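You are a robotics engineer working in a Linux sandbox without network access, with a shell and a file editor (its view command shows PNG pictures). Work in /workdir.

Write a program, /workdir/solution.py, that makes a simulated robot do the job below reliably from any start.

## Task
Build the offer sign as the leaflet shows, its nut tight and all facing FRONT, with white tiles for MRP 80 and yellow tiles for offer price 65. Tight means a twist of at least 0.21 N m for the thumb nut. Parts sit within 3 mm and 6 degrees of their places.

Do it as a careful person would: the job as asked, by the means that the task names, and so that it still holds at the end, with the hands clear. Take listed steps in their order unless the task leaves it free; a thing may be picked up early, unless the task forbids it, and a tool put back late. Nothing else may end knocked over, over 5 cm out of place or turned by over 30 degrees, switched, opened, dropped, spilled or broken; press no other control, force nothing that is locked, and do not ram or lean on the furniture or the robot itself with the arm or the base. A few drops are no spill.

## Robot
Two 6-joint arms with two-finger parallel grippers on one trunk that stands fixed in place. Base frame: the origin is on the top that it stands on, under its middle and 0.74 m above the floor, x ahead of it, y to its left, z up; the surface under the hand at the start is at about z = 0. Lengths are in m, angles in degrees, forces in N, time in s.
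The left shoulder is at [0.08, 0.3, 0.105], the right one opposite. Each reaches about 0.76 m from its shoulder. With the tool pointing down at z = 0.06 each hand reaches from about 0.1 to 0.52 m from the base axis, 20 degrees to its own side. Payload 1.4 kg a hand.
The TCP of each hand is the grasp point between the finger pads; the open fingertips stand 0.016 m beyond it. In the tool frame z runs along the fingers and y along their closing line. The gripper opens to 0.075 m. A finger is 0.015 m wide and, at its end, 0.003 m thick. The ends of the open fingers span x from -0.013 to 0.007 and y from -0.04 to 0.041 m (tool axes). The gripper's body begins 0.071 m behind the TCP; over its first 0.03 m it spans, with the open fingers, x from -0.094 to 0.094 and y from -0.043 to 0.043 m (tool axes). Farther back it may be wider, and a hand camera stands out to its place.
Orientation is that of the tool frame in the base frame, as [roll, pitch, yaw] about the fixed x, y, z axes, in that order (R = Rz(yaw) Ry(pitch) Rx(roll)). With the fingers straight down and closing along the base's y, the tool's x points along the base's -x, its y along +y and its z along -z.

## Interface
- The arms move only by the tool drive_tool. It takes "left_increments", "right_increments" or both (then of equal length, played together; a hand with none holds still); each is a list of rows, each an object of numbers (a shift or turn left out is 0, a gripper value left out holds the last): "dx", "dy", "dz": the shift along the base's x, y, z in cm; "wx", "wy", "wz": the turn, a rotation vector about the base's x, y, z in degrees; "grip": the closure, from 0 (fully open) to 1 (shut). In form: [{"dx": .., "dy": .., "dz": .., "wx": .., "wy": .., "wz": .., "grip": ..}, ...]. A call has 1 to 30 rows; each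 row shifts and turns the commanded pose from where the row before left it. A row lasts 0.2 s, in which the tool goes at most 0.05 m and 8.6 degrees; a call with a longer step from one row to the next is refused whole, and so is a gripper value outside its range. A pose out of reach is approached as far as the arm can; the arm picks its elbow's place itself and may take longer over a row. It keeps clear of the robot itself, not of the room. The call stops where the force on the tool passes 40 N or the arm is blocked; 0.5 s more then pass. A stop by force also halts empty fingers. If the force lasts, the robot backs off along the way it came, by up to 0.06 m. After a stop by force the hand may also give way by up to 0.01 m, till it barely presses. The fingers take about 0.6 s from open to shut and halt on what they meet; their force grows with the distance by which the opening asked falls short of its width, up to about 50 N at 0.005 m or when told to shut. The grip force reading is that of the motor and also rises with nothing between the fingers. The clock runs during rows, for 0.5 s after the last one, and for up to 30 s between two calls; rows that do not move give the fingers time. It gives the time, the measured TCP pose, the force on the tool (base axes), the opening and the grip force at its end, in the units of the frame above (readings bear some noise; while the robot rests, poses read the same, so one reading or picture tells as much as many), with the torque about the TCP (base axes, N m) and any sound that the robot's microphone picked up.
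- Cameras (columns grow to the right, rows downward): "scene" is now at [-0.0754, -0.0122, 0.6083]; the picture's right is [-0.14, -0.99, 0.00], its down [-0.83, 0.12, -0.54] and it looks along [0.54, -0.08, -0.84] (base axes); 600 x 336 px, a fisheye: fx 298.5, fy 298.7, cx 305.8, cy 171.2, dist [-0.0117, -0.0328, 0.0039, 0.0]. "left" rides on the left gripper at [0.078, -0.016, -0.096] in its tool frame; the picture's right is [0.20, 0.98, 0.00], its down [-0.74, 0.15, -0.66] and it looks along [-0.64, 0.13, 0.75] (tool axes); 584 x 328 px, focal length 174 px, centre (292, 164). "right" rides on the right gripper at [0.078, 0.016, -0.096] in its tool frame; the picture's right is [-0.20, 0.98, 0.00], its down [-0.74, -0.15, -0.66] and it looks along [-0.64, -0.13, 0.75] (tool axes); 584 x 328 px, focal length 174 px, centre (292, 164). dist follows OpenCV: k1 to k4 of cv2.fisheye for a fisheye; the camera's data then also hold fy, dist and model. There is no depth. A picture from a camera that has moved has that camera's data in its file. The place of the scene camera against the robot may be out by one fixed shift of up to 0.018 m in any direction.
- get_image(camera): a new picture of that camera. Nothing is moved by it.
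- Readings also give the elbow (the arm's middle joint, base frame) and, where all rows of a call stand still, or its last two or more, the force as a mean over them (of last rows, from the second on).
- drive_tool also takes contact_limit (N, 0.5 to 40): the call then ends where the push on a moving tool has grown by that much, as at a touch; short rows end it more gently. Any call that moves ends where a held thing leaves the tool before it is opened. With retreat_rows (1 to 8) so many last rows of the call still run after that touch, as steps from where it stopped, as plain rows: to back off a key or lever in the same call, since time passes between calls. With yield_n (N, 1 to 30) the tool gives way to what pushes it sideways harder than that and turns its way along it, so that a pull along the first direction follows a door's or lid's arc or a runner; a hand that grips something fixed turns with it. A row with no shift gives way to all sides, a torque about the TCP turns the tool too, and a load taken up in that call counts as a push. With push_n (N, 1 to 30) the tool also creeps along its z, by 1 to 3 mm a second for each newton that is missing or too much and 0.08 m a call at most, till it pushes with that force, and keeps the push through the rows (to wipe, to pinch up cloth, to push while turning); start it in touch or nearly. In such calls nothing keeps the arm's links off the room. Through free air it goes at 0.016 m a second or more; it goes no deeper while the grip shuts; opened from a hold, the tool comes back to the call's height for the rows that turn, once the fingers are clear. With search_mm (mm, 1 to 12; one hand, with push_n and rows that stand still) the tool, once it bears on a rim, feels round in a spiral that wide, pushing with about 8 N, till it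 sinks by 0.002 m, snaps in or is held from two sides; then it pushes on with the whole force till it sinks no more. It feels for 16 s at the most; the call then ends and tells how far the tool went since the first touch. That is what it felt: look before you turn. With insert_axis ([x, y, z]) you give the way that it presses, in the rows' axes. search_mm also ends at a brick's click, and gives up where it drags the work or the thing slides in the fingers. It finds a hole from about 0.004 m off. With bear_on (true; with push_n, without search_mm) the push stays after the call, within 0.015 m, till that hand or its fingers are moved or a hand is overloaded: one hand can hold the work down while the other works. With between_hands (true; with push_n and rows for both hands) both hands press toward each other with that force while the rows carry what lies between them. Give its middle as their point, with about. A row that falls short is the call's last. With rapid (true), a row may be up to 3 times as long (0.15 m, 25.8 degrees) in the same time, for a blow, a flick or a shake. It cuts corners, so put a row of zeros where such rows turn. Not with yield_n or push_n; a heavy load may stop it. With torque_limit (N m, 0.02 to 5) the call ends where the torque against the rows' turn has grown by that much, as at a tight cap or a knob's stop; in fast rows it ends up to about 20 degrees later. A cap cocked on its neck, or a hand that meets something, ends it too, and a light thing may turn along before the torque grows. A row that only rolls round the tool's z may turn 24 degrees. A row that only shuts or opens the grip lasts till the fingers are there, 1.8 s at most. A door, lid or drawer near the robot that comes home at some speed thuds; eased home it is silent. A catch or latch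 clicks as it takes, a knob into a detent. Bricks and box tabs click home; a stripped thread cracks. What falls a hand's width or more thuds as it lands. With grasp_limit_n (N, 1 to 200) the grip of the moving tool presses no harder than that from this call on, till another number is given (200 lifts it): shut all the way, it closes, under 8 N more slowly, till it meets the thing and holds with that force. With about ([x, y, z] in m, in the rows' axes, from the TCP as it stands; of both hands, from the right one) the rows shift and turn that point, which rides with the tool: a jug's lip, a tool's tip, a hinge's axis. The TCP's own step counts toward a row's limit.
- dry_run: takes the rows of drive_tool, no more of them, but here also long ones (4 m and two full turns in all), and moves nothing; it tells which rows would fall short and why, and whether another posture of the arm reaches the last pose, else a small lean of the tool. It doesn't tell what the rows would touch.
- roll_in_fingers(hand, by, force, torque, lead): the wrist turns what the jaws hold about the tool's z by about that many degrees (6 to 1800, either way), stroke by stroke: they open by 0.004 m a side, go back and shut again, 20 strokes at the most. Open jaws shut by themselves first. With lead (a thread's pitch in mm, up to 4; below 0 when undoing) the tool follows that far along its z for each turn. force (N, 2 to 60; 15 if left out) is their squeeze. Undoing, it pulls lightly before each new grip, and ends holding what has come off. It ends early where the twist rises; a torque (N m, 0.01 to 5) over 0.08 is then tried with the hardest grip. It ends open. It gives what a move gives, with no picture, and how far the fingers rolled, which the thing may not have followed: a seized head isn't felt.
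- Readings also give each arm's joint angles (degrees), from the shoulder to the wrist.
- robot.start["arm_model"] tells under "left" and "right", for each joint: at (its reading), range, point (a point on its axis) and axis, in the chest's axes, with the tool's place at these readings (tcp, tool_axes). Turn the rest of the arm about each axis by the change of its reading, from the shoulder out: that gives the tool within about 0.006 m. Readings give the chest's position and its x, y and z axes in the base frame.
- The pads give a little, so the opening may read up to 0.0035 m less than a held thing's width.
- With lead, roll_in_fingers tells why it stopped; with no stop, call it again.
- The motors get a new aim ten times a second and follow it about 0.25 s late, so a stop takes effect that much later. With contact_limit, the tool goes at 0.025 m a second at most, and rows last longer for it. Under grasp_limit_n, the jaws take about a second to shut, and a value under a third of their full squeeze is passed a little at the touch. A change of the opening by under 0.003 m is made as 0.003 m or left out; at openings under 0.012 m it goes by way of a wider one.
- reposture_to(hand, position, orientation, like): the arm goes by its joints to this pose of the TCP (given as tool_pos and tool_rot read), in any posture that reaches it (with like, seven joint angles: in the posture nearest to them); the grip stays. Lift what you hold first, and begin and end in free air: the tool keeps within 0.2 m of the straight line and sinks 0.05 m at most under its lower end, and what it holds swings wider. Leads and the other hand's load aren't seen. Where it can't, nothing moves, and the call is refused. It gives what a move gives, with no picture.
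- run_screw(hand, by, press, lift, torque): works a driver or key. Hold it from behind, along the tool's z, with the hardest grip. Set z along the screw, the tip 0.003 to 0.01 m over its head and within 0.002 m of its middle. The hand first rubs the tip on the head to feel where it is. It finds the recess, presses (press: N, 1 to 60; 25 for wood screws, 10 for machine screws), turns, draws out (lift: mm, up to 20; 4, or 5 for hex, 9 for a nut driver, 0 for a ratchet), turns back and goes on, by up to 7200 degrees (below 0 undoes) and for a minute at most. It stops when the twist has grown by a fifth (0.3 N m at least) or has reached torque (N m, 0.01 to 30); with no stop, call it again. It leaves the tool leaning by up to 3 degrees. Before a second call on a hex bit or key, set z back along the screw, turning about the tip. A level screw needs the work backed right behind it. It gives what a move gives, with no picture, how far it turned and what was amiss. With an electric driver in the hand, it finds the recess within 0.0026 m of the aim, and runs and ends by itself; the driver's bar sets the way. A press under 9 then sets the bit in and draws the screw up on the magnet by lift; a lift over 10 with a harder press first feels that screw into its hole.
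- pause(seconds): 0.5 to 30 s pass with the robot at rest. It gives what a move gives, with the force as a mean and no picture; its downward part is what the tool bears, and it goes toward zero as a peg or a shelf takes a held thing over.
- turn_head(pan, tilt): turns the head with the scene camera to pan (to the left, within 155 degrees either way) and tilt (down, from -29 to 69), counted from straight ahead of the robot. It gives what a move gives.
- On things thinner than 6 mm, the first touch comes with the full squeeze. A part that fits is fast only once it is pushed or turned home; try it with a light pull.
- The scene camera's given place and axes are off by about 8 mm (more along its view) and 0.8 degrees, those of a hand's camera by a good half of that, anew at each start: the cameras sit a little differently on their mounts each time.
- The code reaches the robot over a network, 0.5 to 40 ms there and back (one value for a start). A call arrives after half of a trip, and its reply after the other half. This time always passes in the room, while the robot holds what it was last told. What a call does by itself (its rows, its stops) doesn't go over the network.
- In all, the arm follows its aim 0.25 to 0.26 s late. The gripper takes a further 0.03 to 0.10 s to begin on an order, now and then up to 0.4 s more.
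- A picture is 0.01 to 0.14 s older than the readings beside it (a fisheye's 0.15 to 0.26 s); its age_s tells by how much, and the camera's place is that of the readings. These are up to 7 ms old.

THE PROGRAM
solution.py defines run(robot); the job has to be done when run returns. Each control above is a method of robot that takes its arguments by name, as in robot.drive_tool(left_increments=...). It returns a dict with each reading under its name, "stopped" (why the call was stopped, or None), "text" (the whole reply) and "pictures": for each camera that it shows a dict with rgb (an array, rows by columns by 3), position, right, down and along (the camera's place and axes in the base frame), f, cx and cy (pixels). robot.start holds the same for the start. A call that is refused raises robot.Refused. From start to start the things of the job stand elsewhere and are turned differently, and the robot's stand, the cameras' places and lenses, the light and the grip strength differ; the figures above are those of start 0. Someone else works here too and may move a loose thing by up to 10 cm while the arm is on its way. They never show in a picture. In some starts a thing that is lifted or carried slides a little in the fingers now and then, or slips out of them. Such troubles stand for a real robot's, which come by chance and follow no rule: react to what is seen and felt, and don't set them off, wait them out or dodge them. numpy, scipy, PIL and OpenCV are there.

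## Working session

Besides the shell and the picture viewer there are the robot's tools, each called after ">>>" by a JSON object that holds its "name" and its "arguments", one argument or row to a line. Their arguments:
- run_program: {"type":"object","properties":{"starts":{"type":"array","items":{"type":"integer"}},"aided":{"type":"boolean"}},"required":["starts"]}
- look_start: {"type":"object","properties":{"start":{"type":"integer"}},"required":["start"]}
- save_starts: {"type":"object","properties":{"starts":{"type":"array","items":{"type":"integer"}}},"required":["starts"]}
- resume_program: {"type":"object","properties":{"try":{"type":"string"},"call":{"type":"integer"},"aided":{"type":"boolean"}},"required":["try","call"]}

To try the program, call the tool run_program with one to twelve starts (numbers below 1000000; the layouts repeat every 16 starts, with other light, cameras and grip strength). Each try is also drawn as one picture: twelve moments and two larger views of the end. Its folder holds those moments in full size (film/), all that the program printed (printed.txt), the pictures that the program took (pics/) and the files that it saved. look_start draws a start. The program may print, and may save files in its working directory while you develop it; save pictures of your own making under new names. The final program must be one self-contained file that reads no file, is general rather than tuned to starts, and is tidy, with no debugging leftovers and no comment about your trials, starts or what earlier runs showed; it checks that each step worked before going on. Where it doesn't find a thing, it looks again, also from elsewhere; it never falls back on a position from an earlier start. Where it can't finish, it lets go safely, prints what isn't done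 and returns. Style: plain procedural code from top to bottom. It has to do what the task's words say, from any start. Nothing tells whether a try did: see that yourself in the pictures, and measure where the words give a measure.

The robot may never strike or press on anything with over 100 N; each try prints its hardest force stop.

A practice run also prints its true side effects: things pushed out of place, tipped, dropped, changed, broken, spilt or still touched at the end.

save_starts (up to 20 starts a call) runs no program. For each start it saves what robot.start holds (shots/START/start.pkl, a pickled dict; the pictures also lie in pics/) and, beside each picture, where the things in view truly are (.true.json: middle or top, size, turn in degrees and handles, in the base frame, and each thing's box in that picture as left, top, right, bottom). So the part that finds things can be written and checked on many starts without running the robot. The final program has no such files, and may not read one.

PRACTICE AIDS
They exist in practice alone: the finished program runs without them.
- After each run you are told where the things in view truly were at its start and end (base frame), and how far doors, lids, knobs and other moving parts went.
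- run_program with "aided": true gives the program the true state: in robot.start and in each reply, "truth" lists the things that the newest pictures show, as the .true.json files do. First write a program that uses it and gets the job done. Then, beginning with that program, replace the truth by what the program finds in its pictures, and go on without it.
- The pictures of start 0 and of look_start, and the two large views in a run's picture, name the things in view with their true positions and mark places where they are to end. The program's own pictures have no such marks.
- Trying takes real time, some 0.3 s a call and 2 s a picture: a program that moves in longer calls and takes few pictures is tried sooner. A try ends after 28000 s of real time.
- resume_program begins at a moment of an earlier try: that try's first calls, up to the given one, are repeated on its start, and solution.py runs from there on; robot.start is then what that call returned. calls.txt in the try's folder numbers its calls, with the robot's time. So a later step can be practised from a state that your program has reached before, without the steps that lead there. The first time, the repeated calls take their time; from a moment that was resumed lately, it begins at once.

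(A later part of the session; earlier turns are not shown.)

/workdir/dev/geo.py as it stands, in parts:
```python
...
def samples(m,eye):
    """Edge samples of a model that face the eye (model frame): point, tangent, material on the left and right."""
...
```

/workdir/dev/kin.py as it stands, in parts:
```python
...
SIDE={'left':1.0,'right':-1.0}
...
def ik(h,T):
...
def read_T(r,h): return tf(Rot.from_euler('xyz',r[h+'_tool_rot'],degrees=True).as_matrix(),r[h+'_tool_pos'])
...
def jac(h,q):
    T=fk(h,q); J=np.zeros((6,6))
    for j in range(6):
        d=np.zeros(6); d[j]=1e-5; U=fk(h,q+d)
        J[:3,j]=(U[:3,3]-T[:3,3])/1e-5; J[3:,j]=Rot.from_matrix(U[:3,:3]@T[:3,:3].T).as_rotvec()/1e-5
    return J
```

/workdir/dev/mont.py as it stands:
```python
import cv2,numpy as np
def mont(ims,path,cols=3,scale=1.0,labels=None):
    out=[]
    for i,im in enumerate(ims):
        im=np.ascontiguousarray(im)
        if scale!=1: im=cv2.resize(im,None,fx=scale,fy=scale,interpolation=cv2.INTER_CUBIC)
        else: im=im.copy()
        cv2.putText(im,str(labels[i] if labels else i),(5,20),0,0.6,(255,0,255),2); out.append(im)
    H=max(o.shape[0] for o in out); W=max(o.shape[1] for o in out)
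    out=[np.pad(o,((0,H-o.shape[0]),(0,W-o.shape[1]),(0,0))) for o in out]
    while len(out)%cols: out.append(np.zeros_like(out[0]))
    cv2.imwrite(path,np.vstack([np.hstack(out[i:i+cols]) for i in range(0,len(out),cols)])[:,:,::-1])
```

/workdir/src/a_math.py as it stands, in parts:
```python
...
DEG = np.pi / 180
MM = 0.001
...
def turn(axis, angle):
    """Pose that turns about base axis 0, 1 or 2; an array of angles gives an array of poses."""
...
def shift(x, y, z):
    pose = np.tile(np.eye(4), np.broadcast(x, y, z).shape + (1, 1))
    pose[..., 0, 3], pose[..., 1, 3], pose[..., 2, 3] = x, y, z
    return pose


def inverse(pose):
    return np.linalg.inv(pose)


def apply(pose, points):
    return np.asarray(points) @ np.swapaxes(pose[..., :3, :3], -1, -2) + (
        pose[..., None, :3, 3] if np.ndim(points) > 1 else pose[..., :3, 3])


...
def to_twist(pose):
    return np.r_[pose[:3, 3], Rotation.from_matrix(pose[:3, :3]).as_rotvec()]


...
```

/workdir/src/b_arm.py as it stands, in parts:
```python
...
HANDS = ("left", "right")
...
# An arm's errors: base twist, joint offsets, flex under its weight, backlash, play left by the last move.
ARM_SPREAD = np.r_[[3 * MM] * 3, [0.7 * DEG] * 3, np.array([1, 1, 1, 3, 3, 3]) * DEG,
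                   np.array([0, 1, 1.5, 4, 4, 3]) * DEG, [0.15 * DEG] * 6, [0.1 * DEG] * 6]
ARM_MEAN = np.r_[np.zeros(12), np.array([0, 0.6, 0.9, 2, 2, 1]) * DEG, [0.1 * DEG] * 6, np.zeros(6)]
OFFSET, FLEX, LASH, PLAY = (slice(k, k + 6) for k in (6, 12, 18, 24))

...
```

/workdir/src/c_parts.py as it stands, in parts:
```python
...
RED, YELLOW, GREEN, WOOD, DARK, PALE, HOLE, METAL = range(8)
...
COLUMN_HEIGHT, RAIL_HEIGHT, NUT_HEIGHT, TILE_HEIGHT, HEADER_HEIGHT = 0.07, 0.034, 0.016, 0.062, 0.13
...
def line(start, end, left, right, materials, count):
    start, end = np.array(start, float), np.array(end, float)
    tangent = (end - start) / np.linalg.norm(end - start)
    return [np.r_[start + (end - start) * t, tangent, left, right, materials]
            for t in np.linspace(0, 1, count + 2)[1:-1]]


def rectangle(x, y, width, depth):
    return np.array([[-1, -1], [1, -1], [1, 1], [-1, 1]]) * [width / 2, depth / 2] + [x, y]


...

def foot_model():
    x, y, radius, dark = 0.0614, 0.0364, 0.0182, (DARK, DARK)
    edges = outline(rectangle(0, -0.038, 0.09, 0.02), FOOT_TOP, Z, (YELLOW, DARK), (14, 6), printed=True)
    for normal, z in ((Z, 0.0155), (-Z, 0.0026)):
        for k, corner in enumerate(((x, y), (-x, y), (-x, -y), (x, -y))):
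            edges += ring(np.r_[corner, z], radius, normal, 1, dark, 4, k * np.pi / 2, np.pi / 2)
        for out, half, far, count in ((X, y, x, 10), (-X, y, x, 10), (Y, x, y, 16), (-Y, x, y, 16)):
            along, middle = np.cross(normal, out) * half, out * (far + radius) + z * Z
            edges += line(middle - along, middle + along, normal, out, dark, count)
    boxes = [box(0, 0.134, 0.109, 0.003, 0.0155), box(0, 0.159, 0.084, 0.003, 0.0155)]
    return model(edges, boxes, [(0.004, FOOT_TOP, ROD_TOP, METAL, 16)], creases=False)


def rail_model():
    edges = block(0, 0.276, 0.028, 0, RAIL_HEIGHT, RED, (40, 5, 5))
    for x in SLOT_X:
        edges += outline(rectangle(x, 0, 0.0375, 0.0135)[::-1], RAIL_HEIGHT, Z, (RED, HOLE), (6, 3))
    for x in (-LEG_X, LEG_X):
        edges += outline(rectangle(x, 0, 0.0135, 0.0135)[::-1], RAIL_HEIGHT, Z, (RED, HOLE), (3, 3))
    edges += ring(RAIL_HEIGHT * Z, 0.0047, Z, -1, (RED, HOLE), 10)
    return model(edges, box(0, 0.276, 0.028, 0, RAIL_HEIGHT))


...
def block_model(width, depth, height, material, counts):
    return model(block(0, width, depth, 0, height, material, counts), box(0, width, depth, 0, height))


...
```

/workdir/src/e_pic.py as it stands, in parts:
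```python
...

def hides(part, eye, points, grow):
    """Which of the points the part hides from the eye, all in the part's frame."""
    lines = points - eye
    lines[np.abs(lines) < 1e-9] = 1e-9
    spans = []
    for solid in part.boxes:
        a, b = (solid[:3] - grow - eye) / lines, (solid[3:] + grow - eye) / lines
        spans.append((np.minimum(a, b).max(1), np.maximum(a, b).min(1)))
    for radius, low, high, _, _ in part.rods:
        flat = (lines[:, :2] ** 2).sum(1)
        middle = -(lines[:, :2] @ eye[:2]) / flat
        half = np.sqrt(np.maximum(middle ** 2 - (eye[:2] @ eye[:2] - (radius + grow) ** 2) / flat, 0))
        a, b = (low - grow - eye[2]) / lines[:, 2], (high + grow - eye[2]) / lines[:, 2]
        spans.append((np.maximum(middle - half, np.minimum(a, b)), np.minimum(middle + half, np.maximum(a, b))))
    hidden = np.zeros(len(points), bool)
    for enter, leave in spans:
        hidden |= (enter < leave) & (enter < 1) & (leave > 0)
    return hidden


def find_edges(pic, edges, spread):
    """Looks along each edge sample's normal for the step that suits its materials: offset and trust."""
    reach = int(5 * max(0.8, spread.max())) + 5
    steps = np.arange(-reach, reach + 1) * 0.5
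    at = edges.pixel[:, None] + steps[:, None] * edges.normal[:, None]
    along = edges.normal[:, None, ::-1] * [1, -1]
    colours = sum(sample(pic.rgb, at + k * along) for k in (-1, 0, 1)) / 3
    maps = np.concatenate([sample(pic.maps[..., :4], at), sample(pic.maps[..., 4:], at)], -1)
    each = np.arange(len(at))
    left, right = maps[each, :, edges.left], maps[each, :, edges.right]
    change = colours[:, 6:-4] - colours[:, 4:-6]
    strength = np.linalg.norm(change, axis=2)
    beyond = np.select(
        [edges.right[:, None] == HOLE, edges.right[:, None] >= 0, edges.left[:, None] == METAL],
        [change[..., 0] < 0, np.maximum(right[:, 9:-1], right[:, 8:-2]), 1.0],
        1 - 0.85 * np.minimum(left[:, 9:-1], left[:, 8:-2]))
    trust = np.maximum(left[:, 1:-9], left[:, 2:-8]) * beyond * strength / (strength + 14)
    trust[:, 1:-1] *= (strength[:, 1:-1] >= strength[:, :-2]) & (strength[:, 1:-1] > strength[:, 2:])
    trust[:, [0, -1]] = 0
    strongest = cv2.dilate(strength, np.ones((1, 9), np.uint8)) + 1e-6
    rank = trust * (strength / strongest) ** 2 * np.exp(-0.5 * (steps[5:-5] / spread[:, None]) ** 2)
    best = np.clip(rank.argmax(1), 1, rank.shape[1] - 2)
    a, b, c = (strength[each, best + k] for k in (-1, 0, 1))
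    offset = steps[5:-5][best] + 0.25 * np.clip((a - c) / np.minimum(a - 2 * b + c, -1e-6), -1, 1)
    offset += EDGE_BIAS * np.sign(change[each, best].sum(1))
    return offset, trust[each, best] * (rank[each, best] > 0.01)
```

View /workdir/start0/pics/000_scene.png

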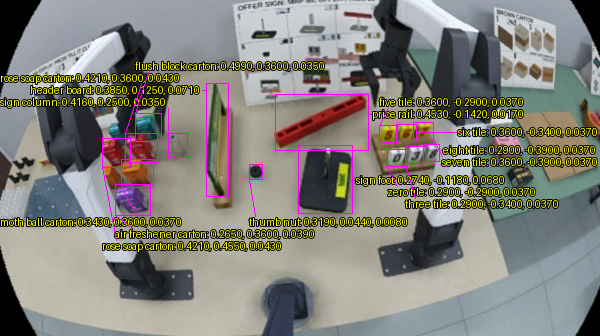

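```bash
cd /workdir; cat dev/geo.py dev/cal.py dev/kin.py; ls v; ls runs/005_start8 runs/005_start8/pics | head -30
```

```text
import numpy as np, cv2
from kin import *
RED,YELLOW,GREEN,WOOD,DARK,PALE,HOLE,METAL=range(8)
X,Y,Z=np.eye(3)

def line(a,b,na,nb,ma,mb,step=0.005,n=None):
    """Samples of a straight edge: point, tangent, the two faces' normals and materials."""
    a,b=np.array(a,float),np.array(b,float); L=np.linalg.norm(b-a); n=n or max(2,int(round(L/step)))
    t=(np.arange(n)+1.0)/(n+1)
    return [np.r_[a+(b-a)*s,(b-a)/L,na,nb,ma,mb] for s in t]
def loop(pts,z,na,side,ma,mb,ns,step=0.005):
    e=[]
    for i,(a,b) in enumerate(zip(pts,np.roll(pts,-1,0))):
        d=np.r_[b-a,0]/np.linalg.norm(b-a)
        e+=line(np.r_[a,z],np.r_[b,z],na,np.cross(d,na) if side else na,ma,mb,step,ns and ns[i%len(ns)])
    return e
def rect(cx,cy,w,h): return np.array([[-1,-1],[1,-1],[1,1],[-1,1]])*[w/2,h/2]+[cx,cy]
def block(cx,cy,w,h,z0,z1,m,ns,bottom=True,top=True):
    r=rect(cx,cy,w,h); e=loop(r,z1,Z,True,m,m,ns[:2]) if top else []
    if bottom: e+=loop(r[::-1],z0,-Z,True,m,m,ns[:2])
    for i,(na,nb) in enumerate(((-X,-Y),(-Y,X),(X,Y),(Y,-X))): e+=line(np.r_[r[i],z0],np.r_[r[i],z1],na,nb,m,m,n=ns[2])
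    return e
def ring(cx,cy,r,z,up,out,ma,mb,n,a0=0,a1=2*np.pi):
    e=[]
    for a in a0+(np.arange(n)+0.5)/n*(a1-a0):
        u=np.array([np.cos(a),np.sin(a),0]); e.append(np.r_[[cx,cy,z]+r*u,np.cross(up*Z,out*u),up*Z,out*u,ma,mb])
    return e
def box(cx,cy,w,h,z0,z1): return [cx-w/2,cy-h/2,z0,cx+w/2,cy+h/2,z1]
def part(edges,boxes=(),rods=()): return dict(edges=np.array(edges),boxes=np.array(boxes).reshape(-1,6),rods=list(rods))

G=dict(foot_z=0.003,nut_z=0.0,foot_h=0.012,foot_r=0.018,lab_w=0.09,lab_h=0.026,lab_y=-0.036,rod_r=0.004,foot_w=0.16,foot_d=0.11,
 slot1=0.043,slot2=0.086,slot_w=0.0375,slot_d=0.0135,leg_x=0.125,end_w=0.0155,end_d=0.0135,hole_r=0.0047,rail_w=0.276,rail_d=0.028,rail_h=0.034,
 board_z=0.06,stripe=0.007,leg_w=0.014,leg_d=0.012,head_w=0.264,head_h=0.13,rack_w=0.17,rack_d=0.11,rack_h=0.022,rack_x=0.,stand_w=0.30,stand_d=0.044,stand_h=0.024,stand_y=0.,
 bore_r=0.0047,col_r=0.013,nut_r=0.016,nut_hole=0.004,nut_h=0.016,tile_w=0.036,tile_d=0.012,tile_h=0.062)
def build(G):
    g=type('g',(),G); M={}
    e=[]; w,d,r=g.foot_w/2-g.foot_r,g.foot_d/2-g.foot_r,g.foot_r
    for up,z in((1,g.foot_h),(-1,g.foot_z)):
        for k,(sx,sy) in enumerate(((1,1),(-1,1),(-1,-1),(1,-1))):
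            e+=ring(sx*w,sy*d,r,z,up,1,DARK,DARK,4,k*np.pi/2,(k+1)*np.pi/2)
        for u,half,far,n in((X,d,w,10),(-X,d,w,10),(Y,w,d,16),(-Y,w,d,16)):
            t=np.cross(up*Z,u); c=u*(far+r)+z*Z; e+=line(c-t*half,c+t*half,up*Z,u,DARK,DARK,n=n)
    e+=loop(rect(0,g.lab_y,g.lab_w,g.lab_h),g.foot_h,Z,False,YELLOW,DARK,(14,6))
    M['foot']=part(e,[box(0,0,2*w,g.foot_d,0,g.foot_h),box(0,0,g.foot_w,2*d,0,g.foot_h)],[(g.rod_r,g.foot_h,0.136,METAL,20)])
    e=block(0,0,g.rail_w,g.rail_d,0,g.rail_h,RED,(40,5,5))
    for s in(-1,1):
        for x,w,d,ns in((g.slot1,g.slot_w,g.slot_d,(6,3)),(g.slot2,g.slot_w,g.slot_d,(6,3)),(g.leg_x,g.end_w,g.end_d,(3,3))):
            e+=loop(rect(s*x,0,w,d)[::-1],g.rail_h,Z,True,RED,HOLE,ns)
    e+=ring(0,0,g.hole_r,g.rail_h,1,-1,RED,HOLE,10)
    M['rail']=part(e,[box(0,0,g.rail_w,g.rail_d,0,g.rail_h)])
    zs=g.board_z+g.stripe
    e=block(0,0,g.head_w,0.012,zs,g.head_h,GREEN,(40,2,9),bottom=False)
    for s in(-1,1):
        a=np.array([s*g.head_w/2,s*0.006,0]); b=a*[-1,1,1]
        e+=line(a+zs*Z,b+zs*Z,s*Y,s*Y,GREEN,YELLOW,n=30) if False else line(b+zs*Z,a+zs*Z,s*Y,s*Y,YELLOW,GREEN,n=30)
        e+=line(a*[.88,1,1]+g.board_z*Z,b*[.88,1,1]+g.board_z*Z,s*Y,-Z,YELLOW,GREEN,n=30)
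        e+=block(s*g.leg_x,0,g.leg_w,g.leg_d,0,g.board_z,GREEN,(3,3,10),top=False)
    M['header']=part(e,[box(0,0,g.head_w,0.012,g.board_z,g.head_h)]+[box(s*g.leg_x,0,g.leg_w,g.leg_d,0,g.board_z) for s in(-1,1)])
    M['stand']=part(block(0,g.stand_y,g.stand_w,g.stand_d,0,g.stand_h,WOOD,(30,6,4)),[box(0,g.stand_y,g.stand_w,g.stand_d,0,g.stand_h)])
    M['rack']=part(block(0,g.rack_x,g.rack_w,g.rack_d,0,g.rack_h,WOOD,(20,14,4)),[box(0,g.rack_x,g.rack_w,g.rack_d,0,g.rack_h)])
    for n,m in(('white',PALE),('yellow',YELLOW)):
        M[n]=part(block(0,0,g.tile_w,g.tile_d,0,g.tile_h,m,(7,3,12)),[box(0,0,g.tile_w,g.tile_d,0,g.tile_h)])
    M['column']=part(ring(0,0,g.col_r,0.07,1,1,PALE,METAL,24)+ring(0,0,g.bore_r,0.07,1,-1,PALE,HOLE,14)+ring(0,0,g.col_r,0,-1,1,METAL,METAL,20),[],[(g.col_r,0,0.07,METAL,12)])
    M['nut']=part(ring(0,0,g.nut_r,g.nut_h,1,1,DARK,DARK,24)+ring(0,0,g.nut_hole,g.nut_h,1,-1,DARK,HOLE,10)+ring(0,0,g.nut_r,g.nut_z,-1,1,DARK,DARK,24),[],[(g.nut_r,0,g.nut_h,DARK,3)])
    return M

def inv(T): return tf(T[:3,:3].T,-T[:3,:3].T@T[:3,3])
def apply(T,P): return P@T[:3,:3].T+T[:3,3]
def cam_pose(pic):
    u,_,v=np.linalg.svd(np.c_[pic['right'],pic['down'],pic['along']]); return tf(u@v,pic['position'])
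def project(pic,P):
    if 'dist' in pic:
        r=np.hypot(P[...,0],P[...,1])+1e-12; a=np.arctan2(r,P[...,2]); k=pic['dist']
        s=a*(1+k[0]*a**2+k[1]*a**4+k[2]*a**6+k[3]*a**8)/r
    else: s=1/np.maximum(P[...,2],1e-3)
    return np.stack([pic['f']*s*P[...,0]+pic['cx']-0.5,pic.get('fy',pic['f'])*s*P[...,1]+pic['cy']-0.5],-1)
def rays(pic,uv):
    x=(uv[...,0]+0.5-pic['cx'])/pic['f']; y=(uv[...,1]+0.5-pic['cy'])/pic.get('fy',pic['f'])
    if 'dist' not in pic: return np.stack([x,y,np.ones_like(x)],-1)
    d=np.hypot(x,y)+1e-12; a=d.copy(); k=pic['dist']
    for _ in range(8): a=d/(1+k[0]*a**2+k[1]*a**4+k[2]*a**6+k[3]*a**8)
    return np.stack([np.sin(a)*x/d,np.sin(a)*y/d,np.cos(a)],-1)
def samples(m,eye):
    """Edge samples of a model that face the eye (model frame): point, tangent, material on the left and right."""
    e=m['edges']; v=eye-e[:,:3]; v/=np.linalg.norm(v,axis=1)[:,None]
    ca=(e[:,6:9]*v).sum(1); cb=(e[:,9:12]*v).sum(1)
    a=ca>0.02; b=cb>0.02; rim=e[:,13]==HOLE
    keep=np.where(rim,ca>0.15,(a|b)&~(a&b&(np.minimum(ca,cb)<0.1)))
    flip=~a
    out=np.c_[e[:,:3],e[:,3:6]*np.where(flip,-1,1)[:,None],np.where(flip,e[:,13],e[:,12]),np.where(a&b|rim,e[:,13],-1),np.arange(len(e))]
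    out=[out[keep]]; k=len(e)
    for r,z0,z1,mat,n in m['rods']:
        d=np.hypot(eye[0],eye[1])
        for s in(-1,1):
            if d>1.2*r:
                t=np.arctan2(eye[1],eye[0])+s*np.arccos(r/d); z=z0+(z1-z0)*(np.arange(n)+1)/(n+1); o=np.ones(n)
                out.append(np.c_[o*r*np.cos(t),o*r*np.sin(t),z,0*o,0*o,s*o,mat*o,-o,k+np.arange(n)])
            k+=n
    return np.vstack(out)
def hidden(m,eye,P,grow=0.0):
    """Which of the points (model frame) the model hides from the eye."""
    d=P-eye; L=np.linalg.norm(d,axis=1); d=d/L[:,None]; d[np.abs(d)<1e-9]=1e-9; hid=np.zeros(len(P),bool)
    for b in m['boxes']:
        t0=(b[:3]-grow-eye)/d; t1=(b[3:]+grow-eye)/d
        lo=np.minimum(t0,t1).max(1); hi=np.maximum(t0,t1).min(1); hid|=(lo<hi)&(lo<L)&(hi>0)
    for r,z0,z1,_,_ in m['rods']:
        a=(d[:,:2]**2).sum(1); t=-(d[:,:2]@eye[:2])/a; disc=t*t-(eye[:2]@eye[:2]-(r+grow)**2)/a; s=np.sqrt(np.maximum(disc,0))
        t0=(z0-grow-eye[2])/d[:,2]; t1=(z1+grow-eye[2])/d[:,2]
        lo=np.maximum(t-s,np.minimum(t0,t1)); hi=np.minimum(t+s,np.maximum(t0,t1)); hid|=(disc>0)&(lo<hi)&(lo<L)&(hi>0)
    return hid
def ramp(x,a,b): return np.clip((x-a)/(b-a),0,1)
def materials(pic):
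    """Per-pixel likeness to each material, with colours taken relative to the table top."""
    im=pic['rgb'].astype(np.float32); C=cam_pose(pic)
    v,u=np.mgrid[2:im.shape[0]:5,2:im.shape[1]:5]; d=rays(pic,np.stack([u,v],-1).astype(float))@C[:3,:3].T
    p=C[:3,3]+d*(-C[2,3]/np.minimum(d[...,2],-1e-3))[...,None]; c=im[v,u]
    top=c.max(-1); ok=(p[...,0]>0)&(p[...,0]<0.55)&(np.abs(p[...,1])<0.42)&(top>80)&(c.min(-1)>0.68*top)
    table=np.median(c[ok],0) if ok.sum()>30 else np.array([165,160,140.])
    s=cv2.GaussianBlur(im,(0,0),0.6)/table; r,g,b=s[...,0],s[...,1],s[...,2]; top=s.max(-1); t=top+0.06
    m=np.zeros(im.shape[:2]+(8,),np.float32)
    m[...,RED]=ramp((r-g)/t,0.22,0.42)*ramp((g-b)/t,0.17,0.08)
    m[...,YELLOW]=ramp((np.minimum(r,g)-b)/t,0.35,0.55)*ramp((r-g)/t,0.2,0.1)*ramp(top,0.25,0.4)
    m[...,GREEN]=ramp((g-np.maximum(r,b))/t,0.08,0.22)*ramp(top,0.85,0.6)
    m[...,WOOD]=ramp((r-b)/t,0.12,0.25)*ramp((r-g)/t,0.05,0.12)*ramp((r-g)/t,0.45,0.35)*ramp((g-b)/t,0.03,0.08)
    m[...,DARK]=ramp(top,0.72,0.48)*ramp((np.maximum(r,g)-b)/t,0.2,0.08)
    m[...,PALE]=ramp((b-np.maximum(r,g))/t,-0.02,0.08)*ramp(top,0.45,0.7)
    m[...,HOLE]=1; m[...,METAL]=1
    pic['im']=im; pic['mat']=m; pic['table']=table
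def look_up(img,uv):
    uv=uv.astype(np.float32)
    return cv2.remap(img,uv[...,0],uv[...,1],cv2.INTER_LINEAR,borderMode=cv2.BORDER_REPLICATE)
def visible(pic,C,items,only=None):
    """Rows of visible edge samples: item, point (model frame), pixel, unit normal away from the left face, materials, id."""
    rows=[]; W=inv(C); H,Wd=pic['rgb'].shape[:2]
    for i,(m,T) in enumerate(items):
        if only is not None and i not in only: continue
        s=samples(m,apply(inv(T),C[:3,3])); P=apply(T,s[:,:3]); Pc=apply(W,P); uv=project(pic,Pc)
        t=project(pic,apply(W@T,s[:,:3]+1e-4*s[:,3:6]))-uv; L=np.linalg.norm(t,axis=1)+1e-12
        ok=(Pc[:,2]>0.02)&(uv>3).all(1)&(uv<[Wd-4,H-4]).all(1)&(L*np.linalg.norm(Pc,axis=1)>0.3e-4*pic['f'])
        for j,(m2,T2) in enumerate(items):
            if ok.any():
                V=inv(T2); k=np.flatnonzero(ok)
                ok[k]=~hidden(m2,apply(V,C[:3,3]),apply(V,P[k]),-0.0004 if j==i else 0.001)
        if 'mask' in pic: ok&=pic['mask'][np.clip(uv[:,1].astype(int),0,H-1),np.clip(uv[:,0].astype(int),0,Wd-1)]==0
        n=np.c_[-t[:,1],t[:,0]]/L[:,None]
        rows.append(np.c_[np.full(len(s),i),s[:,:3],uv,n,s[:,6:9]][ok])
    return np.vstack(rows)
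def profiles(pic,rows,reach):
    """Edge strength along each sample's normal, in half pixels, where the colours on its sides fit."""
    k=int(2*reach)+5; s=np.arange(-k,k+1)*0.5; uv,n=rows[:,4:6],rows[:,6:8]; t=n[:,::-1]*[1,-1]
    at=uv[:,None]+s[None,:,None]*n[:,None]
    c=sum(look_up(pic['im'],at+d*t[:,None]) for d in(-1,0,1))/3
    m=np.concatenate([look_up(pic['mat'][...,:4],at),look_up(pic['mat'][...,4:],at)],-1)
    d=c[:,6:-4]-c[:,4:-6]; g=np.linalg.norm(d,axis=2); i=np.arange(len(rows))
    a,b=rows[:,8].astype(int),rows[:,9].astype(int); ma,mb=m[i,:,a],m[i,:,b]
    inner=np.maximum(ma[:,1:-9],ma[:,2:-8]); 
    outer=np.where((b<0)[:,None],np.where((a==METAL)[:,None],1,1-0.85*np.minimum(ma[:,9:-1],ma[:,8:-2])),np.maximum(mb[:,9:-1],mb[:,8:-2]))
    outer=np.where((b==HOLE)[:,None],d[...,0]<0,outer)
    return s[5:-5],g,inner*outer*g/(g+14)
def match(pic,rows,sigma):
    """Offset to the best edge along each normal, and how sure it is."""
    s,g,score=profiles(pic,rows,max(2.0,2.5*np.max(sigma)))
    peak=np.zeros(g.shape,bool); peak[:,1:-1]=(g[:,1:-1]>=g[:,:-2])&(g[:,1:-1]>g[:,2:])
    near=cv2.dilate(g.astype(np.float32),np.ones((1,9),np.uint8))
    w=score*peak*(g/(near+1e-6))**2*np.exp(-0.5*(s/np.reshape(sigma,(-1,1)))**2); k=np.clip(w.argmax(1),1,len(s)-2); i=np.arange(len(k))
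    a,b,c=g[i,k-1],g[i,k],g[i,k+1]
    return s[k]+0.25*np.clip((a-c)/np.minimum(a-2*b+c,-1e-6),-1,1),(score*peak)[i,k]*(w[i,k]>0.01)
def twist(x): return tf(Rot.from_rotvec(x[3:]).as_matrix(),x[:3])
def pixel_jac(pic,Pc):
    uv=project(pic,Pc); return np.stack([(project(pic,Pc+1e-6*e)-uv)/1e-6 for e in np.eye(3)],-1)
from geo import *
from mont import mont
import pickle
def world(truth,M,G):
    it={}
    for t in truth:
        n=t['name']; c=np.array(t['centre'],float); R=rz(np.radians(t['yaw'])); h=t['size'][2]
        key={'sign foot':'foot','price rail':'rail','sign column':'column','thumb nut':'nut','header board':'header'}.get(n)
        if key: it[key]=(key,tf(R,c-[0,0,h/2]))
        if key=='header': it['stand']=('stand',tf(R,[c[0],0.025+0.05*np.round((c[1]-0.025)/0.05),0]))
        if 'tile' in n:
            k=['zero','three','eight','five','six','seven'].index(n.split()[0])
            o=c+[0.035-0.07*(k//3),0.05*(k%3-1),0]; it['rack']=('rack',tf(R,[o[0],o[1],0]))
            for k in range(6): it['t%d'%k]=('white' if k<3 else 'yellow',tf(R,[o[0]-0.035+0.07*(k//3),o[1]-0.05*(k%3-1),0.006]))
    return it
def draw(pic,C,items,scale=2,res=None):
    im=cv2.resize(pic['rgb'],None,fx=scale,fy=scale,interpolation=cv2.INTER_CUBIC); rows=visible(pic,C,items)
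    d,w=match(pic,rows,1.5)
    for r,dd,ww in zip(rows,d,w):
        p=(r[4:6]+0.5)*scale-0.5
        cv2.circle(im,(int(p[0]*16),int(p[1]*16)),16,(0,255,255) if ww>0.2 and abs(dd)<0.7 else (255,0,255) if ww>0.2 else (0,0,255),-1,cv2.LINE_AA,4)
    return im
def coarse(pic,C,items,spread=0.1):
    rows=visible(pic,C,items); rows=rows[(rows[:,8]<HOLE)&(rows[:,8]!=rows[:,9])&(rows[:,9]!=HOLE)]
    Pc=np.array([apply(inv(C)@items[int(r[0])][1],r[1:4]) for r in rows]); best=np.zeros(6); rng=np.random.default_rng(0)
    a=rows[:,8].astype(int); H,W=pic['rgb'].shape[:2]; free=(pic['mask']==0)[...,None] if 'mask' in pic else 1
    for sig,sp in((5,1),(3,0.35),(2,0.15)):
        m=cv2.GaussianBlur(pic['mat'][...,:6],(0,0),sig); gy,gx=np.gradient(m,axis=(0,1)); gx*=free; gy*=free
        x=best+rng.normal(size=(1500,6))*sp*[.005,.005,.005,spread/2,spread/2,spread/3]; x[0]=best
        Q=np.einsum('kij,knj->kni',Rot.from_rotvec(x[:,3:]).inv().as_matrix(),Pc[None]-x[:,None,:3]); uv=project(pic,Q)
        u=np.clip(uv[...,0].round().astype(int),0,W-1); v=np.clip(uv[...,1].round().astype(int),0,H-1)
        sc=-(gx[v,u,a]*rows[:,6]+gy[v,u,a]*rows[:,7]).sum(1); best=x[sc.argmax()]
    return C@twist(best)
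def refine(pic,C,items,sigmas=(5,4,3,2,2,1.5,1.5,1,1)):
    for sg in sigmas:
        rows=visible(pic,C,items); d,w=match(pic,rows,sg)
        Ts=np.array([inv(C)@T for m,T in items])[rows[:,0].astype(int)]; Pc=np.einsum('nij,nj->ni',Ts[:,:3,:3],rows[:,1:4])+Ts[:,:3,3]
        g=np.einsum('ni,nij->nj',rows[:,6:8],pixel_jac(pic,Pc)); J=-np.c_[g,np.cross(Pc,g)]; x=np.zeros(6)
        for k in range(4):
            ww=w/(1+((d-J@x)/(0.5*sg))**2); A=J.T@(J*ww[:,None])+np.diag([1e4]*3+[1e3]*3); x=np.linalg.solve(A,J.T@(ww*d))
        C=C@twist(x)
    r=d-J@x; ok=(w>0.2)&(abs(r)<1)
    return C,ok.sum(),len(rows),np.std(r[ok]),np.linalg.inv(A)*0.1
def static_mask(pics):
    a=np.array([p['rgb'].max(2) for p in pics]); m=(np.percentile(a,75,axis=0)<95).astype(np.uint8)
    n,lab=cv2.connectedComponents(m); m=(lab==lab[310,292]).astype(np.uint8)
    return cv2.dilate(m,np.ones((5,5),np.uint8))
import numpy as np
from scipy.spatial.transform import Rotation as Rot

def rx(a): c,s=np.cos(a),np.sin(a); return np.array([[1,0,0],[0,c,-s],[0,s,c]])
def ry(a): c,s=np.cos(a),np.sin(a); return np.array([[c,0,s],[0,1,0],[-s,0,c]])
def rz(a): c,s=np.cos(a),np.sin(a); return np.array([[c,-s,0],[s,c,0],[0,0,1]])
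def tf(R=np.eye(3),p=(0,0,0)):
    T=np.eye(4); T[:3,:3]=R; T[:3,3]=p; return T
SIDE={'left':1.0,'right':-1.0}
DOWN=np.diag([-1.,1.,-1.])
UPPER=0.264; FORE=(0.245,0.06); WRIST=0.074; TIP=np.array([0.044,0,0.1663])
# q: azimuth (ccw), shoulder, elbow, wrist pitch, wrist lean, roll; radians, both arms alike
def read_q(h,a):
    a=np.radians(a); s=-SIDE[h]
    return np.array([s*a[0],a[1],a[3],a[4],s*(a[5]-np.pi/2),s*a[6]])
def fk(h,q):
    A=rz(q[0]); p=np.array([0.06,0.3*SIDE[h],0.105])+A@[0.02,0,0]
    p=p+A@ry(q[1])@[0,0,UPPER]
    p=p+A@ry(q[1]+q[2]-np.pi/2)@[FORE[0],0,FORE[1]]
    B=A@ry(q[1]+q[2]+q[3]-np.pi)
    p=p+B@[0,0,-WRIST]
    R=B@rx(-q[4])@rz(-q[5])@DOWN
    return tf(R,p+R@TIP)
def ik(h,T):
    R=T[:3,:3]; w=T[:3,3]-R@TIP-[0.06,0.3*SIDE[h],0.105]
    az=np.arctan2(w[1],w[0]); M=rz(-az)@R@DOWN
    lean=np.arcsin(np.clip(M[1,2],-1,1)); pitch=np.arctan2(M[0,2],M[2,2]); roll=np.arctan2(-M[1,0],M[1,1])
    r=np.hypot(w[0],w[1])-0.02+WRIST*np.sin(pitch); z=w[2]+WRIST*np.cos(pitch)
    L=np.hypot(*FORE); d=np.hypot(r,z)
    c=(d*d-UPPER**2-L*L)/(2*UPPER*L)
    if abs(c)>1: return None
    e=np.arccos(c); s=np.arctan2(r,z)-np.arctan2(L*np.sin(e),UPPER+L*np.cos(e))
    e+=np.arctan2(FORE[1],FORE[0])
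    return np.array([az,s,e,pitch+np.pi-s-e,lean,roll])
def read_T(r,h): return tf(Rot.from_euler('xyz',r[h+'_tool_rot'],degrees=True).as_matrix(),r[h+'_tool_pos'])
def row(A,B):
    d=(B[:3,3]-A[:3,3])*100; w=Rot.from_matrix(B[:3,:3]@A[:3,:3].T).as_rotvec(degrees=True)
    return dict(dx=d[0],dy=d[1],dz=d[2],wx=w[0],wy=w[1],wz=w[2])
def jac(h,q):
    T=fk(h,q); J=np.zeros((6,6))
    for j in range(6):
        d=np.zeros(6); d[j]=1e-5; U=fk(h,q+d)
        J[:3,j]=(U[:3,3]-T[:3,3])/1e-5; J[3:,j]=Rot.from_matrix(U[:3,:3]@T[:3,:3].T).as_rotvec()/1e-5
    return J
a.png
b.png
m0.png
m1.png
runs/005_start8:
calls.txt
film
film.png
log.pkl
pics
printed.txt
solution.py

runs/005_start8/pics:
000_left.json
000_left.png
000_right.json
000_right.png
000_scene.json
000_scene.png
002_scene.json
002_scene.png
006_right.json
006_right.png
010_right.json
010_right.png
014_right.json
014_right.png
018_right.json
018_right.png
022_right.json
022_right.png
026_right.json
026_right.png
```

```bash
cd /workdir/dev; cat > k1.py <<'E'
import pickle,numpy as np
from kin import *
np.set_printoptions(precision=3,suppress=True,linewidth=150)
for f in('005_start8','006_start12'):
    L=pickle.load(open(f'../runs/{f}/log.pkl','rb'))
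    for h in SIDE:
        A=[];B=[]
        for it in L:
            r=it['r']; q=ik(h,read_T(r,h)); 
            if it['cam']!=h: continue
            J=jac(h,q); w=np.r_[r[h+'_wrist_force'],r[h+'_ft_torque']]
            A.append(it['qc'][h]-q); B.append(-J.T@w)
        A=np.array(A);B=np.array(B)
        k=(A*B).sum(0)/(A*A).sum(0)
        print(f,h,'kp',k,'res',(B-A*k).std(0),'tau',np.abs(B).mean(0),'lead',np.degrees(np.abs(A).mean(0)))
print(L[3]['r']['text'])
print(L[3]['r'].keys())
E
python k1.py
```

```text
005_start8 left kp [-0.474  0.163  0.322  0.077  0.154  0.352] res [0.299 0.206 0.557 0.51  0.325 0.086] tau [0.304 0.376 0.759 0.385 0.351 0.093] lead [6.116 3.04  7.001 3.593 4.652 5.255]
005_start8 right kp [ 34.559  -8.039 132.411 -50.117  -5.998   8.906] res [0.396 0.887 0.635 0.737 0.178 0.195] tau [0.423 0.814 1.433 0.871 0.159 0.164] lead [0.389 0.917 0.635 0.93  0.961 0.618]
006_start12 left kp [ 67.891 -25.804 121.055 -95.09   -1.273   5.169] res [0.452 0.936 0.697 1.113 0.175 0.215] tau [0.5   0.978 2.076 1.392 0.163 0.167] lead [0.34  0.862 0.735 0.595 0.471 0.554]
006_start12 right kp [ 40.737 -29.609 118.31  -59.148   9.661   1.84 ] res [0.419 0.661 0.717 0.988 0.132 0.145] tau [0.376 0.725 1.757 1.15  0.139 0.126] lead [0.242 0.799 0.798 0.684 0.662 0.406]
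time_s: 22.0
left_tool_pos: [0.3529, 0.0938, 0.181]
left_tool_rot: [-162.2, 24.5, 156.9]
left_wrist_force: [5.7, -4.2, 3.4]
left_mean force: [5.62, -3.85, 4.2]
left_ft_torque: [0.06, 0.06, 0.09]
left_width: 0.0114
left_gripper_force: 0.1
left_joint angles: [27.3, 5.4, 0.0, 88.7, 60.2, 74.0, 4.0]
left_elbow: [0.0999, 0.2789, 0.368]
right_tool_pos: [0.3374, -0.4612, 0.3026]
right_tool_rot: [179.8, 44.6, 149.6]
right_wrist_force: [3.0, -1.5, 3.4]
right_mean force: [2.99, -1.18, 3.67]
right_ft_torque: [-0.13, -0.02, -0.04]
right_width: 0.075
right_gripper_force: 0.0
right_joint angles: [-30.2, -10.1, 0.0, 80.2, 65.3, 90.0, 0.2]
right_elbow: [0.0371, -0.2869, 0.3651]
left joints allow a turn about the tool's z of: [120.0, -120.0]
chest position: [0.0, 0.0, 0.1053]
chest axes: [[1.0, 0.0, 0.0], [0.0, 1.0, 0.0], [0.0, 0.0, 1.0]]
head pan, tilt: [-0.1, 60.0]
dict_keys(['stopped', 'text', 'time_s', 'left_tool_pos', 'left_tool_rot', 'left_wrist_force', 'left_mean force', 'left_ft_torque', 'left_width', 'left_gripper_force', 'left_joint angles', 'left_elbow', 'right_tool_pos', 'right_tool_rot', 'right_wrist_force', 'right_mean force', 'right_ft_torque', 'right_width', 'right_gripper_force', 'right_joint angles', 'right_elbow', "left joints allow a turn about the tool's z of", 'chest position', 'chest axes', 'head pan, tilt'])
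```

```bash
cd /workdir/src; python - <<'E'
import re
t=open('a_math.py').read()
t=t.replace("from scipy.spatial.transform import Rotation","from scipy.spatial import ConvexHull\nfrom scipy.spatial.transform import Rotation")
open('a_math.py','w').write(t)

t=open('b_arm.py').read()
a=t.index("ARM_SPREAD ="); b=t.index("OFFSET, FLEX")
t=t[:a]+'''ARM_SPREAD = np.r_[np.array([5, 3, 2]) * MM, np.array([0.3, 0.4, 0.3, 0.6, 0.6, 0.6, 3, 3, 3]) * DEG,
                   np.array([0, 0.8, 1, 3, 4, 2]) * DEG, [0.08 * DEG] * 6, [0.1 * DEG] * 6]
ARM_MEAN = np.r_[np.array([4, -1, 0]) * MM, np.array([0, -0.7, 0, 0, 0, 0, 0, 0, 0]) * DEG,
                 np.array([0, 0.8, 1, 3.8, 5, 1]) * DEG, np.array([0.14, 0.05, 0.03, 0.05, 0.08, 0.05]) * DEG, np.zeros(6)]
'''+t[b:]
open('b_arm.py','w').write(t)

t=open('c_parts.py').read()
a=t.index("def box("); b=t.index("def foot_model")
t=t[:a]+'''def solid(points):
    """Planes round the points: inside, planes[:, :3] @ p + planes[:, 3] is negative for each."""
    return np.unique(ConvexHull(points).equations.round(6), axis=0)


def prism(corners, low, high):
    return solid([[x, y, z] for x, y in corners for z in (low, high)])


def box(x, width, depth, low, high):
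    return prism(rectangle(x, 0, width, depth), low, high)


def model(edges, solids=(), rods=(), creases=True):
    """Rods are upright cylinders on the part's axis: radius, bottom, top, material, samples."""
    circle = apply(turn(2, np.arange(16) * np.pi / 8), X)[:, :2]
    solids = list(solids) + [prism(circle * radius, low, high) for radius, low, high, _, _ in rods]
    return SimpleNamespace(edges=np.array(edges), solids=solids, rods=rods, creases=creases)


'''+t[b:]
t=t.replace('''    boxes = [box(0, 0.134, 0.109, 0.003, 0.0155), box(0, 0.159, 0.084, 0.003, 0.0155)]
    return model(edges, boxes, [''','''    plate = prism(np.vstack([rectangle(0, 0, 0.134, 0.109), rectangle(0, 0, 0.159, 0.084)]), 0.003, 0.0155)
    return model(edges, [plate], [''')
t=t.replace("return model(edges, box(0, 0.276, 0.028, 0, RAIL_HEIGHT))","return model(edges, [box(0, 0.276, 0.028, 0, RAIL_HEIGHT)])")
t=t.replace("material, counts), box(0, width, depth, 0, height))","material, counts), [box(0, width, depth, 0, height)])")
open('c_parts.py','w').write(t)

t=open('e_pic.py').read()
a=t.index("def hides("); b=t.index("def find_edges")
t=t[:a]+'''def hides(solids, eye, points, grow):
    """Which of the points the solids hide from the eye, all in one frame."""
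    hidden = np.zeros(len(points), bool)
    for planes in solids:
        rate = (points - eye) @ planes[:, :3].T + 1e-12
        crossing = (grow - planes[:, 3] - planes[:, :3] @ eye) / rate
        enter, leave = np.where(rate < 0, crossing, 0).max(1), np.where(rate > 0, crossing, 1).min(1)
        hidden |= np.maximum(enter, 0) < np.minimum(leave, 1)
    return hidden


'''+t[b:]
open('e_pic.py','w').write(t)
E
cat > d_hand.py <<'E'
from c_parts import *
# ---------------------------------------------------------------- the robot's own shape

OPEN = 0.075
# A finger is a tapering plate; its corners are given in the tool's frame with its pad on y = 0.
FINGER_OUTER = np.array([[6.85, 3, 11], [7.36, 6.98, -13.2], [7.48, 22.6, -51]]) * MM
FINGER_FAR = np.array([[-5.69, -0.56, 13.9], [-52.4, 2.06, -39]]) * MM
FINGER_TIP = np.array([[7, 0, 16], [7, 3, 16], [-8, 0, 16], [-8, 3, 16]]) * MM
FINGER_WAIST = np.array([[7.5, 0, -13], [7.5, 7, -13], [-31, 0, -13], [-31, 7, -13]]) * MM
FINGER_ROOT = np.array([[9, 0, -68], [9, 29, -68], [-80, 0, -68], [-80, 29, -68]]) * MM
BODY = np.array([[x, y, z] for x in (-94, 12) for y in (-52, 52) for z in (-64, -110)]) * MM
CAMERA = np.array([[x, y, z] for x in (64, 96) for y in (-32, 32) for z in (-82, -114)]) * MM
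LINK_SOLIDS = ([box(0, 0.08, 0.09, -0.05, 0.3)], [box(0.12, 0.31, 0.08, 0.01, 0.1)],
               [box(0, 0.08, 0.08, -0.11, 0.035)], [box(0, 0.085, 0.085, -0.07, 0.03)])


def finger_model(side):
    """The finger on that side of the tool's y, with the edges that the hand's own camera sees."""
    flip, dark, edges = np.array([1, side, 1]), (DARK, DARK), []
    for a, b, left, right, count in ((FINGER_OUTER[1], FINGER_OUTER[0], X, Y + 0.2 * Z, 8),
                                     (FINGER_OUTER[2], FINGER_OUTER[1], X, Y + 0.4 * Z, 16),
                                     (FINGER_FAR[0], FINGER_FAR[1], -Y, Z - X, 20)):
        start, end = (a, b)[::side]
        edges += line(start * flip, end * flip, left * flip, right * flip, dark, count)
    halves = ((FINGER_TIP, FINGER_WAIST), (FINGER_WAIST, FINGER_ROOT))
    return model(edges, [solid(np.vstack(half) * flip) for half in halves], creases=False)


FINGERS = {side: finger_model(side) for side in (-1, 1)}
BODY_SOLID, CAMERA_SOLID = solid(BODY), solid(CAMERA)


def camera_mount(hand):
    side = SIDE[hand]
    axes = [[0.204 * side, -0.7384, -0.6428], [0.979, 0.1543 * side, 0.1335 * side], [0, -0.6565, 0.7543]]
    mount = shift(0.0783, -0.0162 * side, -0.0962)
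    mount[:3, :3] = Rotation.from_matrix(axes).as_matrix()
    return mount
E
cd ../dev; cat f4.py; python - <<'E'
import pickle,numpy as np,sys
sys.path.insert(0,'/workdir/src')
from d_hand import *
from kin import read_T
np.set_printoptions(precision=4,suppress=True)
for st in (0,3,8):
    r=pickle.load(open(f'/workdir/shots/{st}/start.pkl','rb'))
    for h in HANDS:
        p=r['pictures'][h]; C=np.eye(4); C[:3,:3]=np.c_[p['right'],p['down'],p['along']]; C[:3,3]=p['position']
        print(st,h,to_twist(inverse(camera_mount(h))@inverse(read_T(r,h))@C)*[1e3,1e3,1e3,57,57,57],p['f'],p['cx'],p['cy'],p['rgb'].shape)
    p=r['pictures']['scene']; print({k:v for k,v in p.items() if k!='rgb'})
E
```

```text
import sys,pickle; sys.path.insert(0,'../src')
from e_pic import *
import d_hand
from mont import mont
from scipy.optimize import least_squares
np.set_printoptions(precision=2,suppress=True,linewidth=200)
Mo=pickle.load(open('mounts.pkl','rb'))
A=[(l,('B12',l['cam'])) for l in pickle.load(open('../runs/006_start12/log.pkl','rb')) if l['tag']=='wall']
B=pickle.load(open('../runs/005_start8/log.pkl','rb')); A+=[(B[i],('B8b',B[i]['cam'])) for i in(6,13,11,25,28,19)]
keys=list(Mo)
def mk(l):
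    p=SimpleNamespace(dist=None,focal=np.array([173.6]*2),centre=np.array([291.5,163.5]),rgb=l['pic']['rgb'].astype(np.float32),size=np.array([584,328]))
    p.maps=material_maps(cv2.GaussianBlur(p.rgb,(0,0),0.6)/np.array([165,160,140],np.float32)); return p
pics=[mk(l) for l,k in A]
v0=np.r_[d_hand.FINGER_OUTER[:3].ravel(),d_hand.FINGER_FAR.ravel()]
def rows(x,i):
    l,k=A[i]; v=v0+x[:15]*MM; d_hand.FINGER_OUTER[:3]=v[:9].reshape(3,3); d_hand.FINGER_FAR[:]=v[9:].reshape(2,3)
    C=Mo[k]@from_twist(x[15+6*keys.index(k):][:6]*np.r_[[MM]*3,[DEG]*3]); out=[]
    for side in(-1,1):
        T=inverse(C)@shift(0,side*l['r'][k[1]+'_width']/2,0); m=finger_model(side); e=m.edges
        out.append((apply(T,e[:,:3]),apply(T,e[:,:3]+1e-4*e[:,3:6]),(((inverse(T)[:3,3]-e[:,:3])*e[:,6:9]).sum(1)>0.004)&((l['r'][k[1]+'_width']>0.02)|(e[:,6]>0.5))))
    P,Q,ok=[np.concatenate(z) for z in zip(*out)]; uv=project(pics[i],P); t=project(pics[i],Q)-uv; t/=np.linalg.norm(t,axis=1)[:,None]
    return uv,np.c_[-t[:,1],t[:,0]],ok
x=np.zeros(39)
for sg in(3,2,1.5,1,1):
    Ms=[]
    for i in range(len(A)):
        uv,n,ok=rows(x,i); d,w=find_edges(pics[i],SimpleNamespace(pixel=uv,normal=n,left=np.full(len(uv),DARK),right=np.full(len(uv),-1)),np.full(len(uv),sg)); Ms.append((uv+n*d[:,None],n,w*ok))
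    def res(x): return np.concatenate([((rows(x,i)[0]-p)*n).sum(1)*np.sqrt(w)/0.5 for i,(p,n,w) in enumerate(Ms)]+[x[:15]/[1,3,.5,1,3,3,1,3,.5,3,.3,1,3,.3,1],x[15:]/np.tile([.7,.5,.5,.05,.2,.2],4)])
    x=least_squares(res,x,loss='soft_l1',max_nfev=4).x
r=res(x); print((v0/MM+x[:15]).reshape(-1,3),x[15:].reshape(-1,6),keys,np.sqrt(np.mean(r[r!=0]**2))*0.5,[round(w.mean(),2) for p,n,w in Ms])
ims=[]
for i in(0,2,5,7,10,13):
    im=cv2.resize(A[i][0]['pic']['rgb'],None,fx=2,fy=2); uv,n,ok=rows(x,i)
    for p in uv[ok]: cv2.circle(im,tuple(((p*2+.5)*16).astype(int)),16,(0,255,255),-1,cv2.LINE_AA,4)
    l,k=A[i]; C=Mo[k]@from_twist(x[15+6*keys.index(k):][:6]*np.r_[[MM]*3,[DEG]*3])
    for P in [FINGER_HULL*[1,sd,1]+[0,sd*l['r'][k[1]+'_width']/2,0] for sd in(-1,1)]+[BODY_HULL]:
        cv2.polylines(im,[cv2.convexHull((project(pics[i],apply(inverse(C),P))*2).astype(np.int32))],True,(255,0,0))
    ims.append(im[220:,280:900])
mont(ims,'../v/a.png')
0 left [ 1.7527  1.7402 -0.0142  0.0128 -0.0651  0.0566] 173.6 292.0 164.0 (328, 584, 3)
0 right [ 0.5561 -0.2952 -0.0948 -0.0333 -0.0148 -0.1047] 173.6 292.0 164.0 (328, 584, 3)
{'position': array([-0.0754, -0.0122,  0.6083]), 'right': array([-0.1436, -0.9896,  0.    ]), 'down': array([-0.8299,  0.1204, -0.5448]), 'along': array([ 0.5392, -0.0782, -0.8386]), 'f': 298.5, 'cx': 305.8, 'cy': 171.2, 'fy': 298.7, 'dist': array([-0.0117, -0.0328,  0.0039,  0.    ]), 'model': 'fisheye', 'age_s': 0.235}
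3 left [-0.0806  1.7952  0.617  -0.0138 -0.0836  0.1207] 173.6 292.0 164.0 (328, 584, 3)
3 right [ 0.2603  0.009   0.1141 -0.0581 -0.0477 -0.0496] 173.6 292.0 164.0 (328, 584, 3)
{'position': array([-0.098 , -0.0231,  0.5926]), 'right': array([-0.3492, -0.9371,  0.    ]), 'down': array([-0.8734,  0.3254, -0.3624]), 'along': array([ 0.3396, -0.1265, -0.932 ]), 'f': 298.5, 'cx': 305.8, 'cy': 171.2, 'fy': 298.7, 'dist': array([-0.0117, -0.0328,  0.0039,  0.    ]), 'model': 'fisheye', 'age_s': 0.185}
8 left [ 1.6713 -0.144  -1.1522  0.0266  0.0017  0.2215] 173.6 292.0 164.0 (328, 584, 3)
8 right [-0.4536 -0.1411  0.0536  0.0377  0.0684  0.0749] 173.6 292.0 164.0 (328, 584, 3)
{'position': array([-0.0869, -0.008 ,  0.5978]), 'right': array([-0.1091, -0.994 ,  0.    ]), 'down': array([-0.8974,  0.0985, -0.4302]), 'along': array([ 0.4276, -0.0469, -0.9027]), 'f': 298.5, 'cx': 305.8, 'cy': 171.2, 'fy': 298.7, 'dist': array([-0.0117, -0.0328,  0.0039,  0.    ]), 'model': 'fisheye', 'age_s': 0.183}
```

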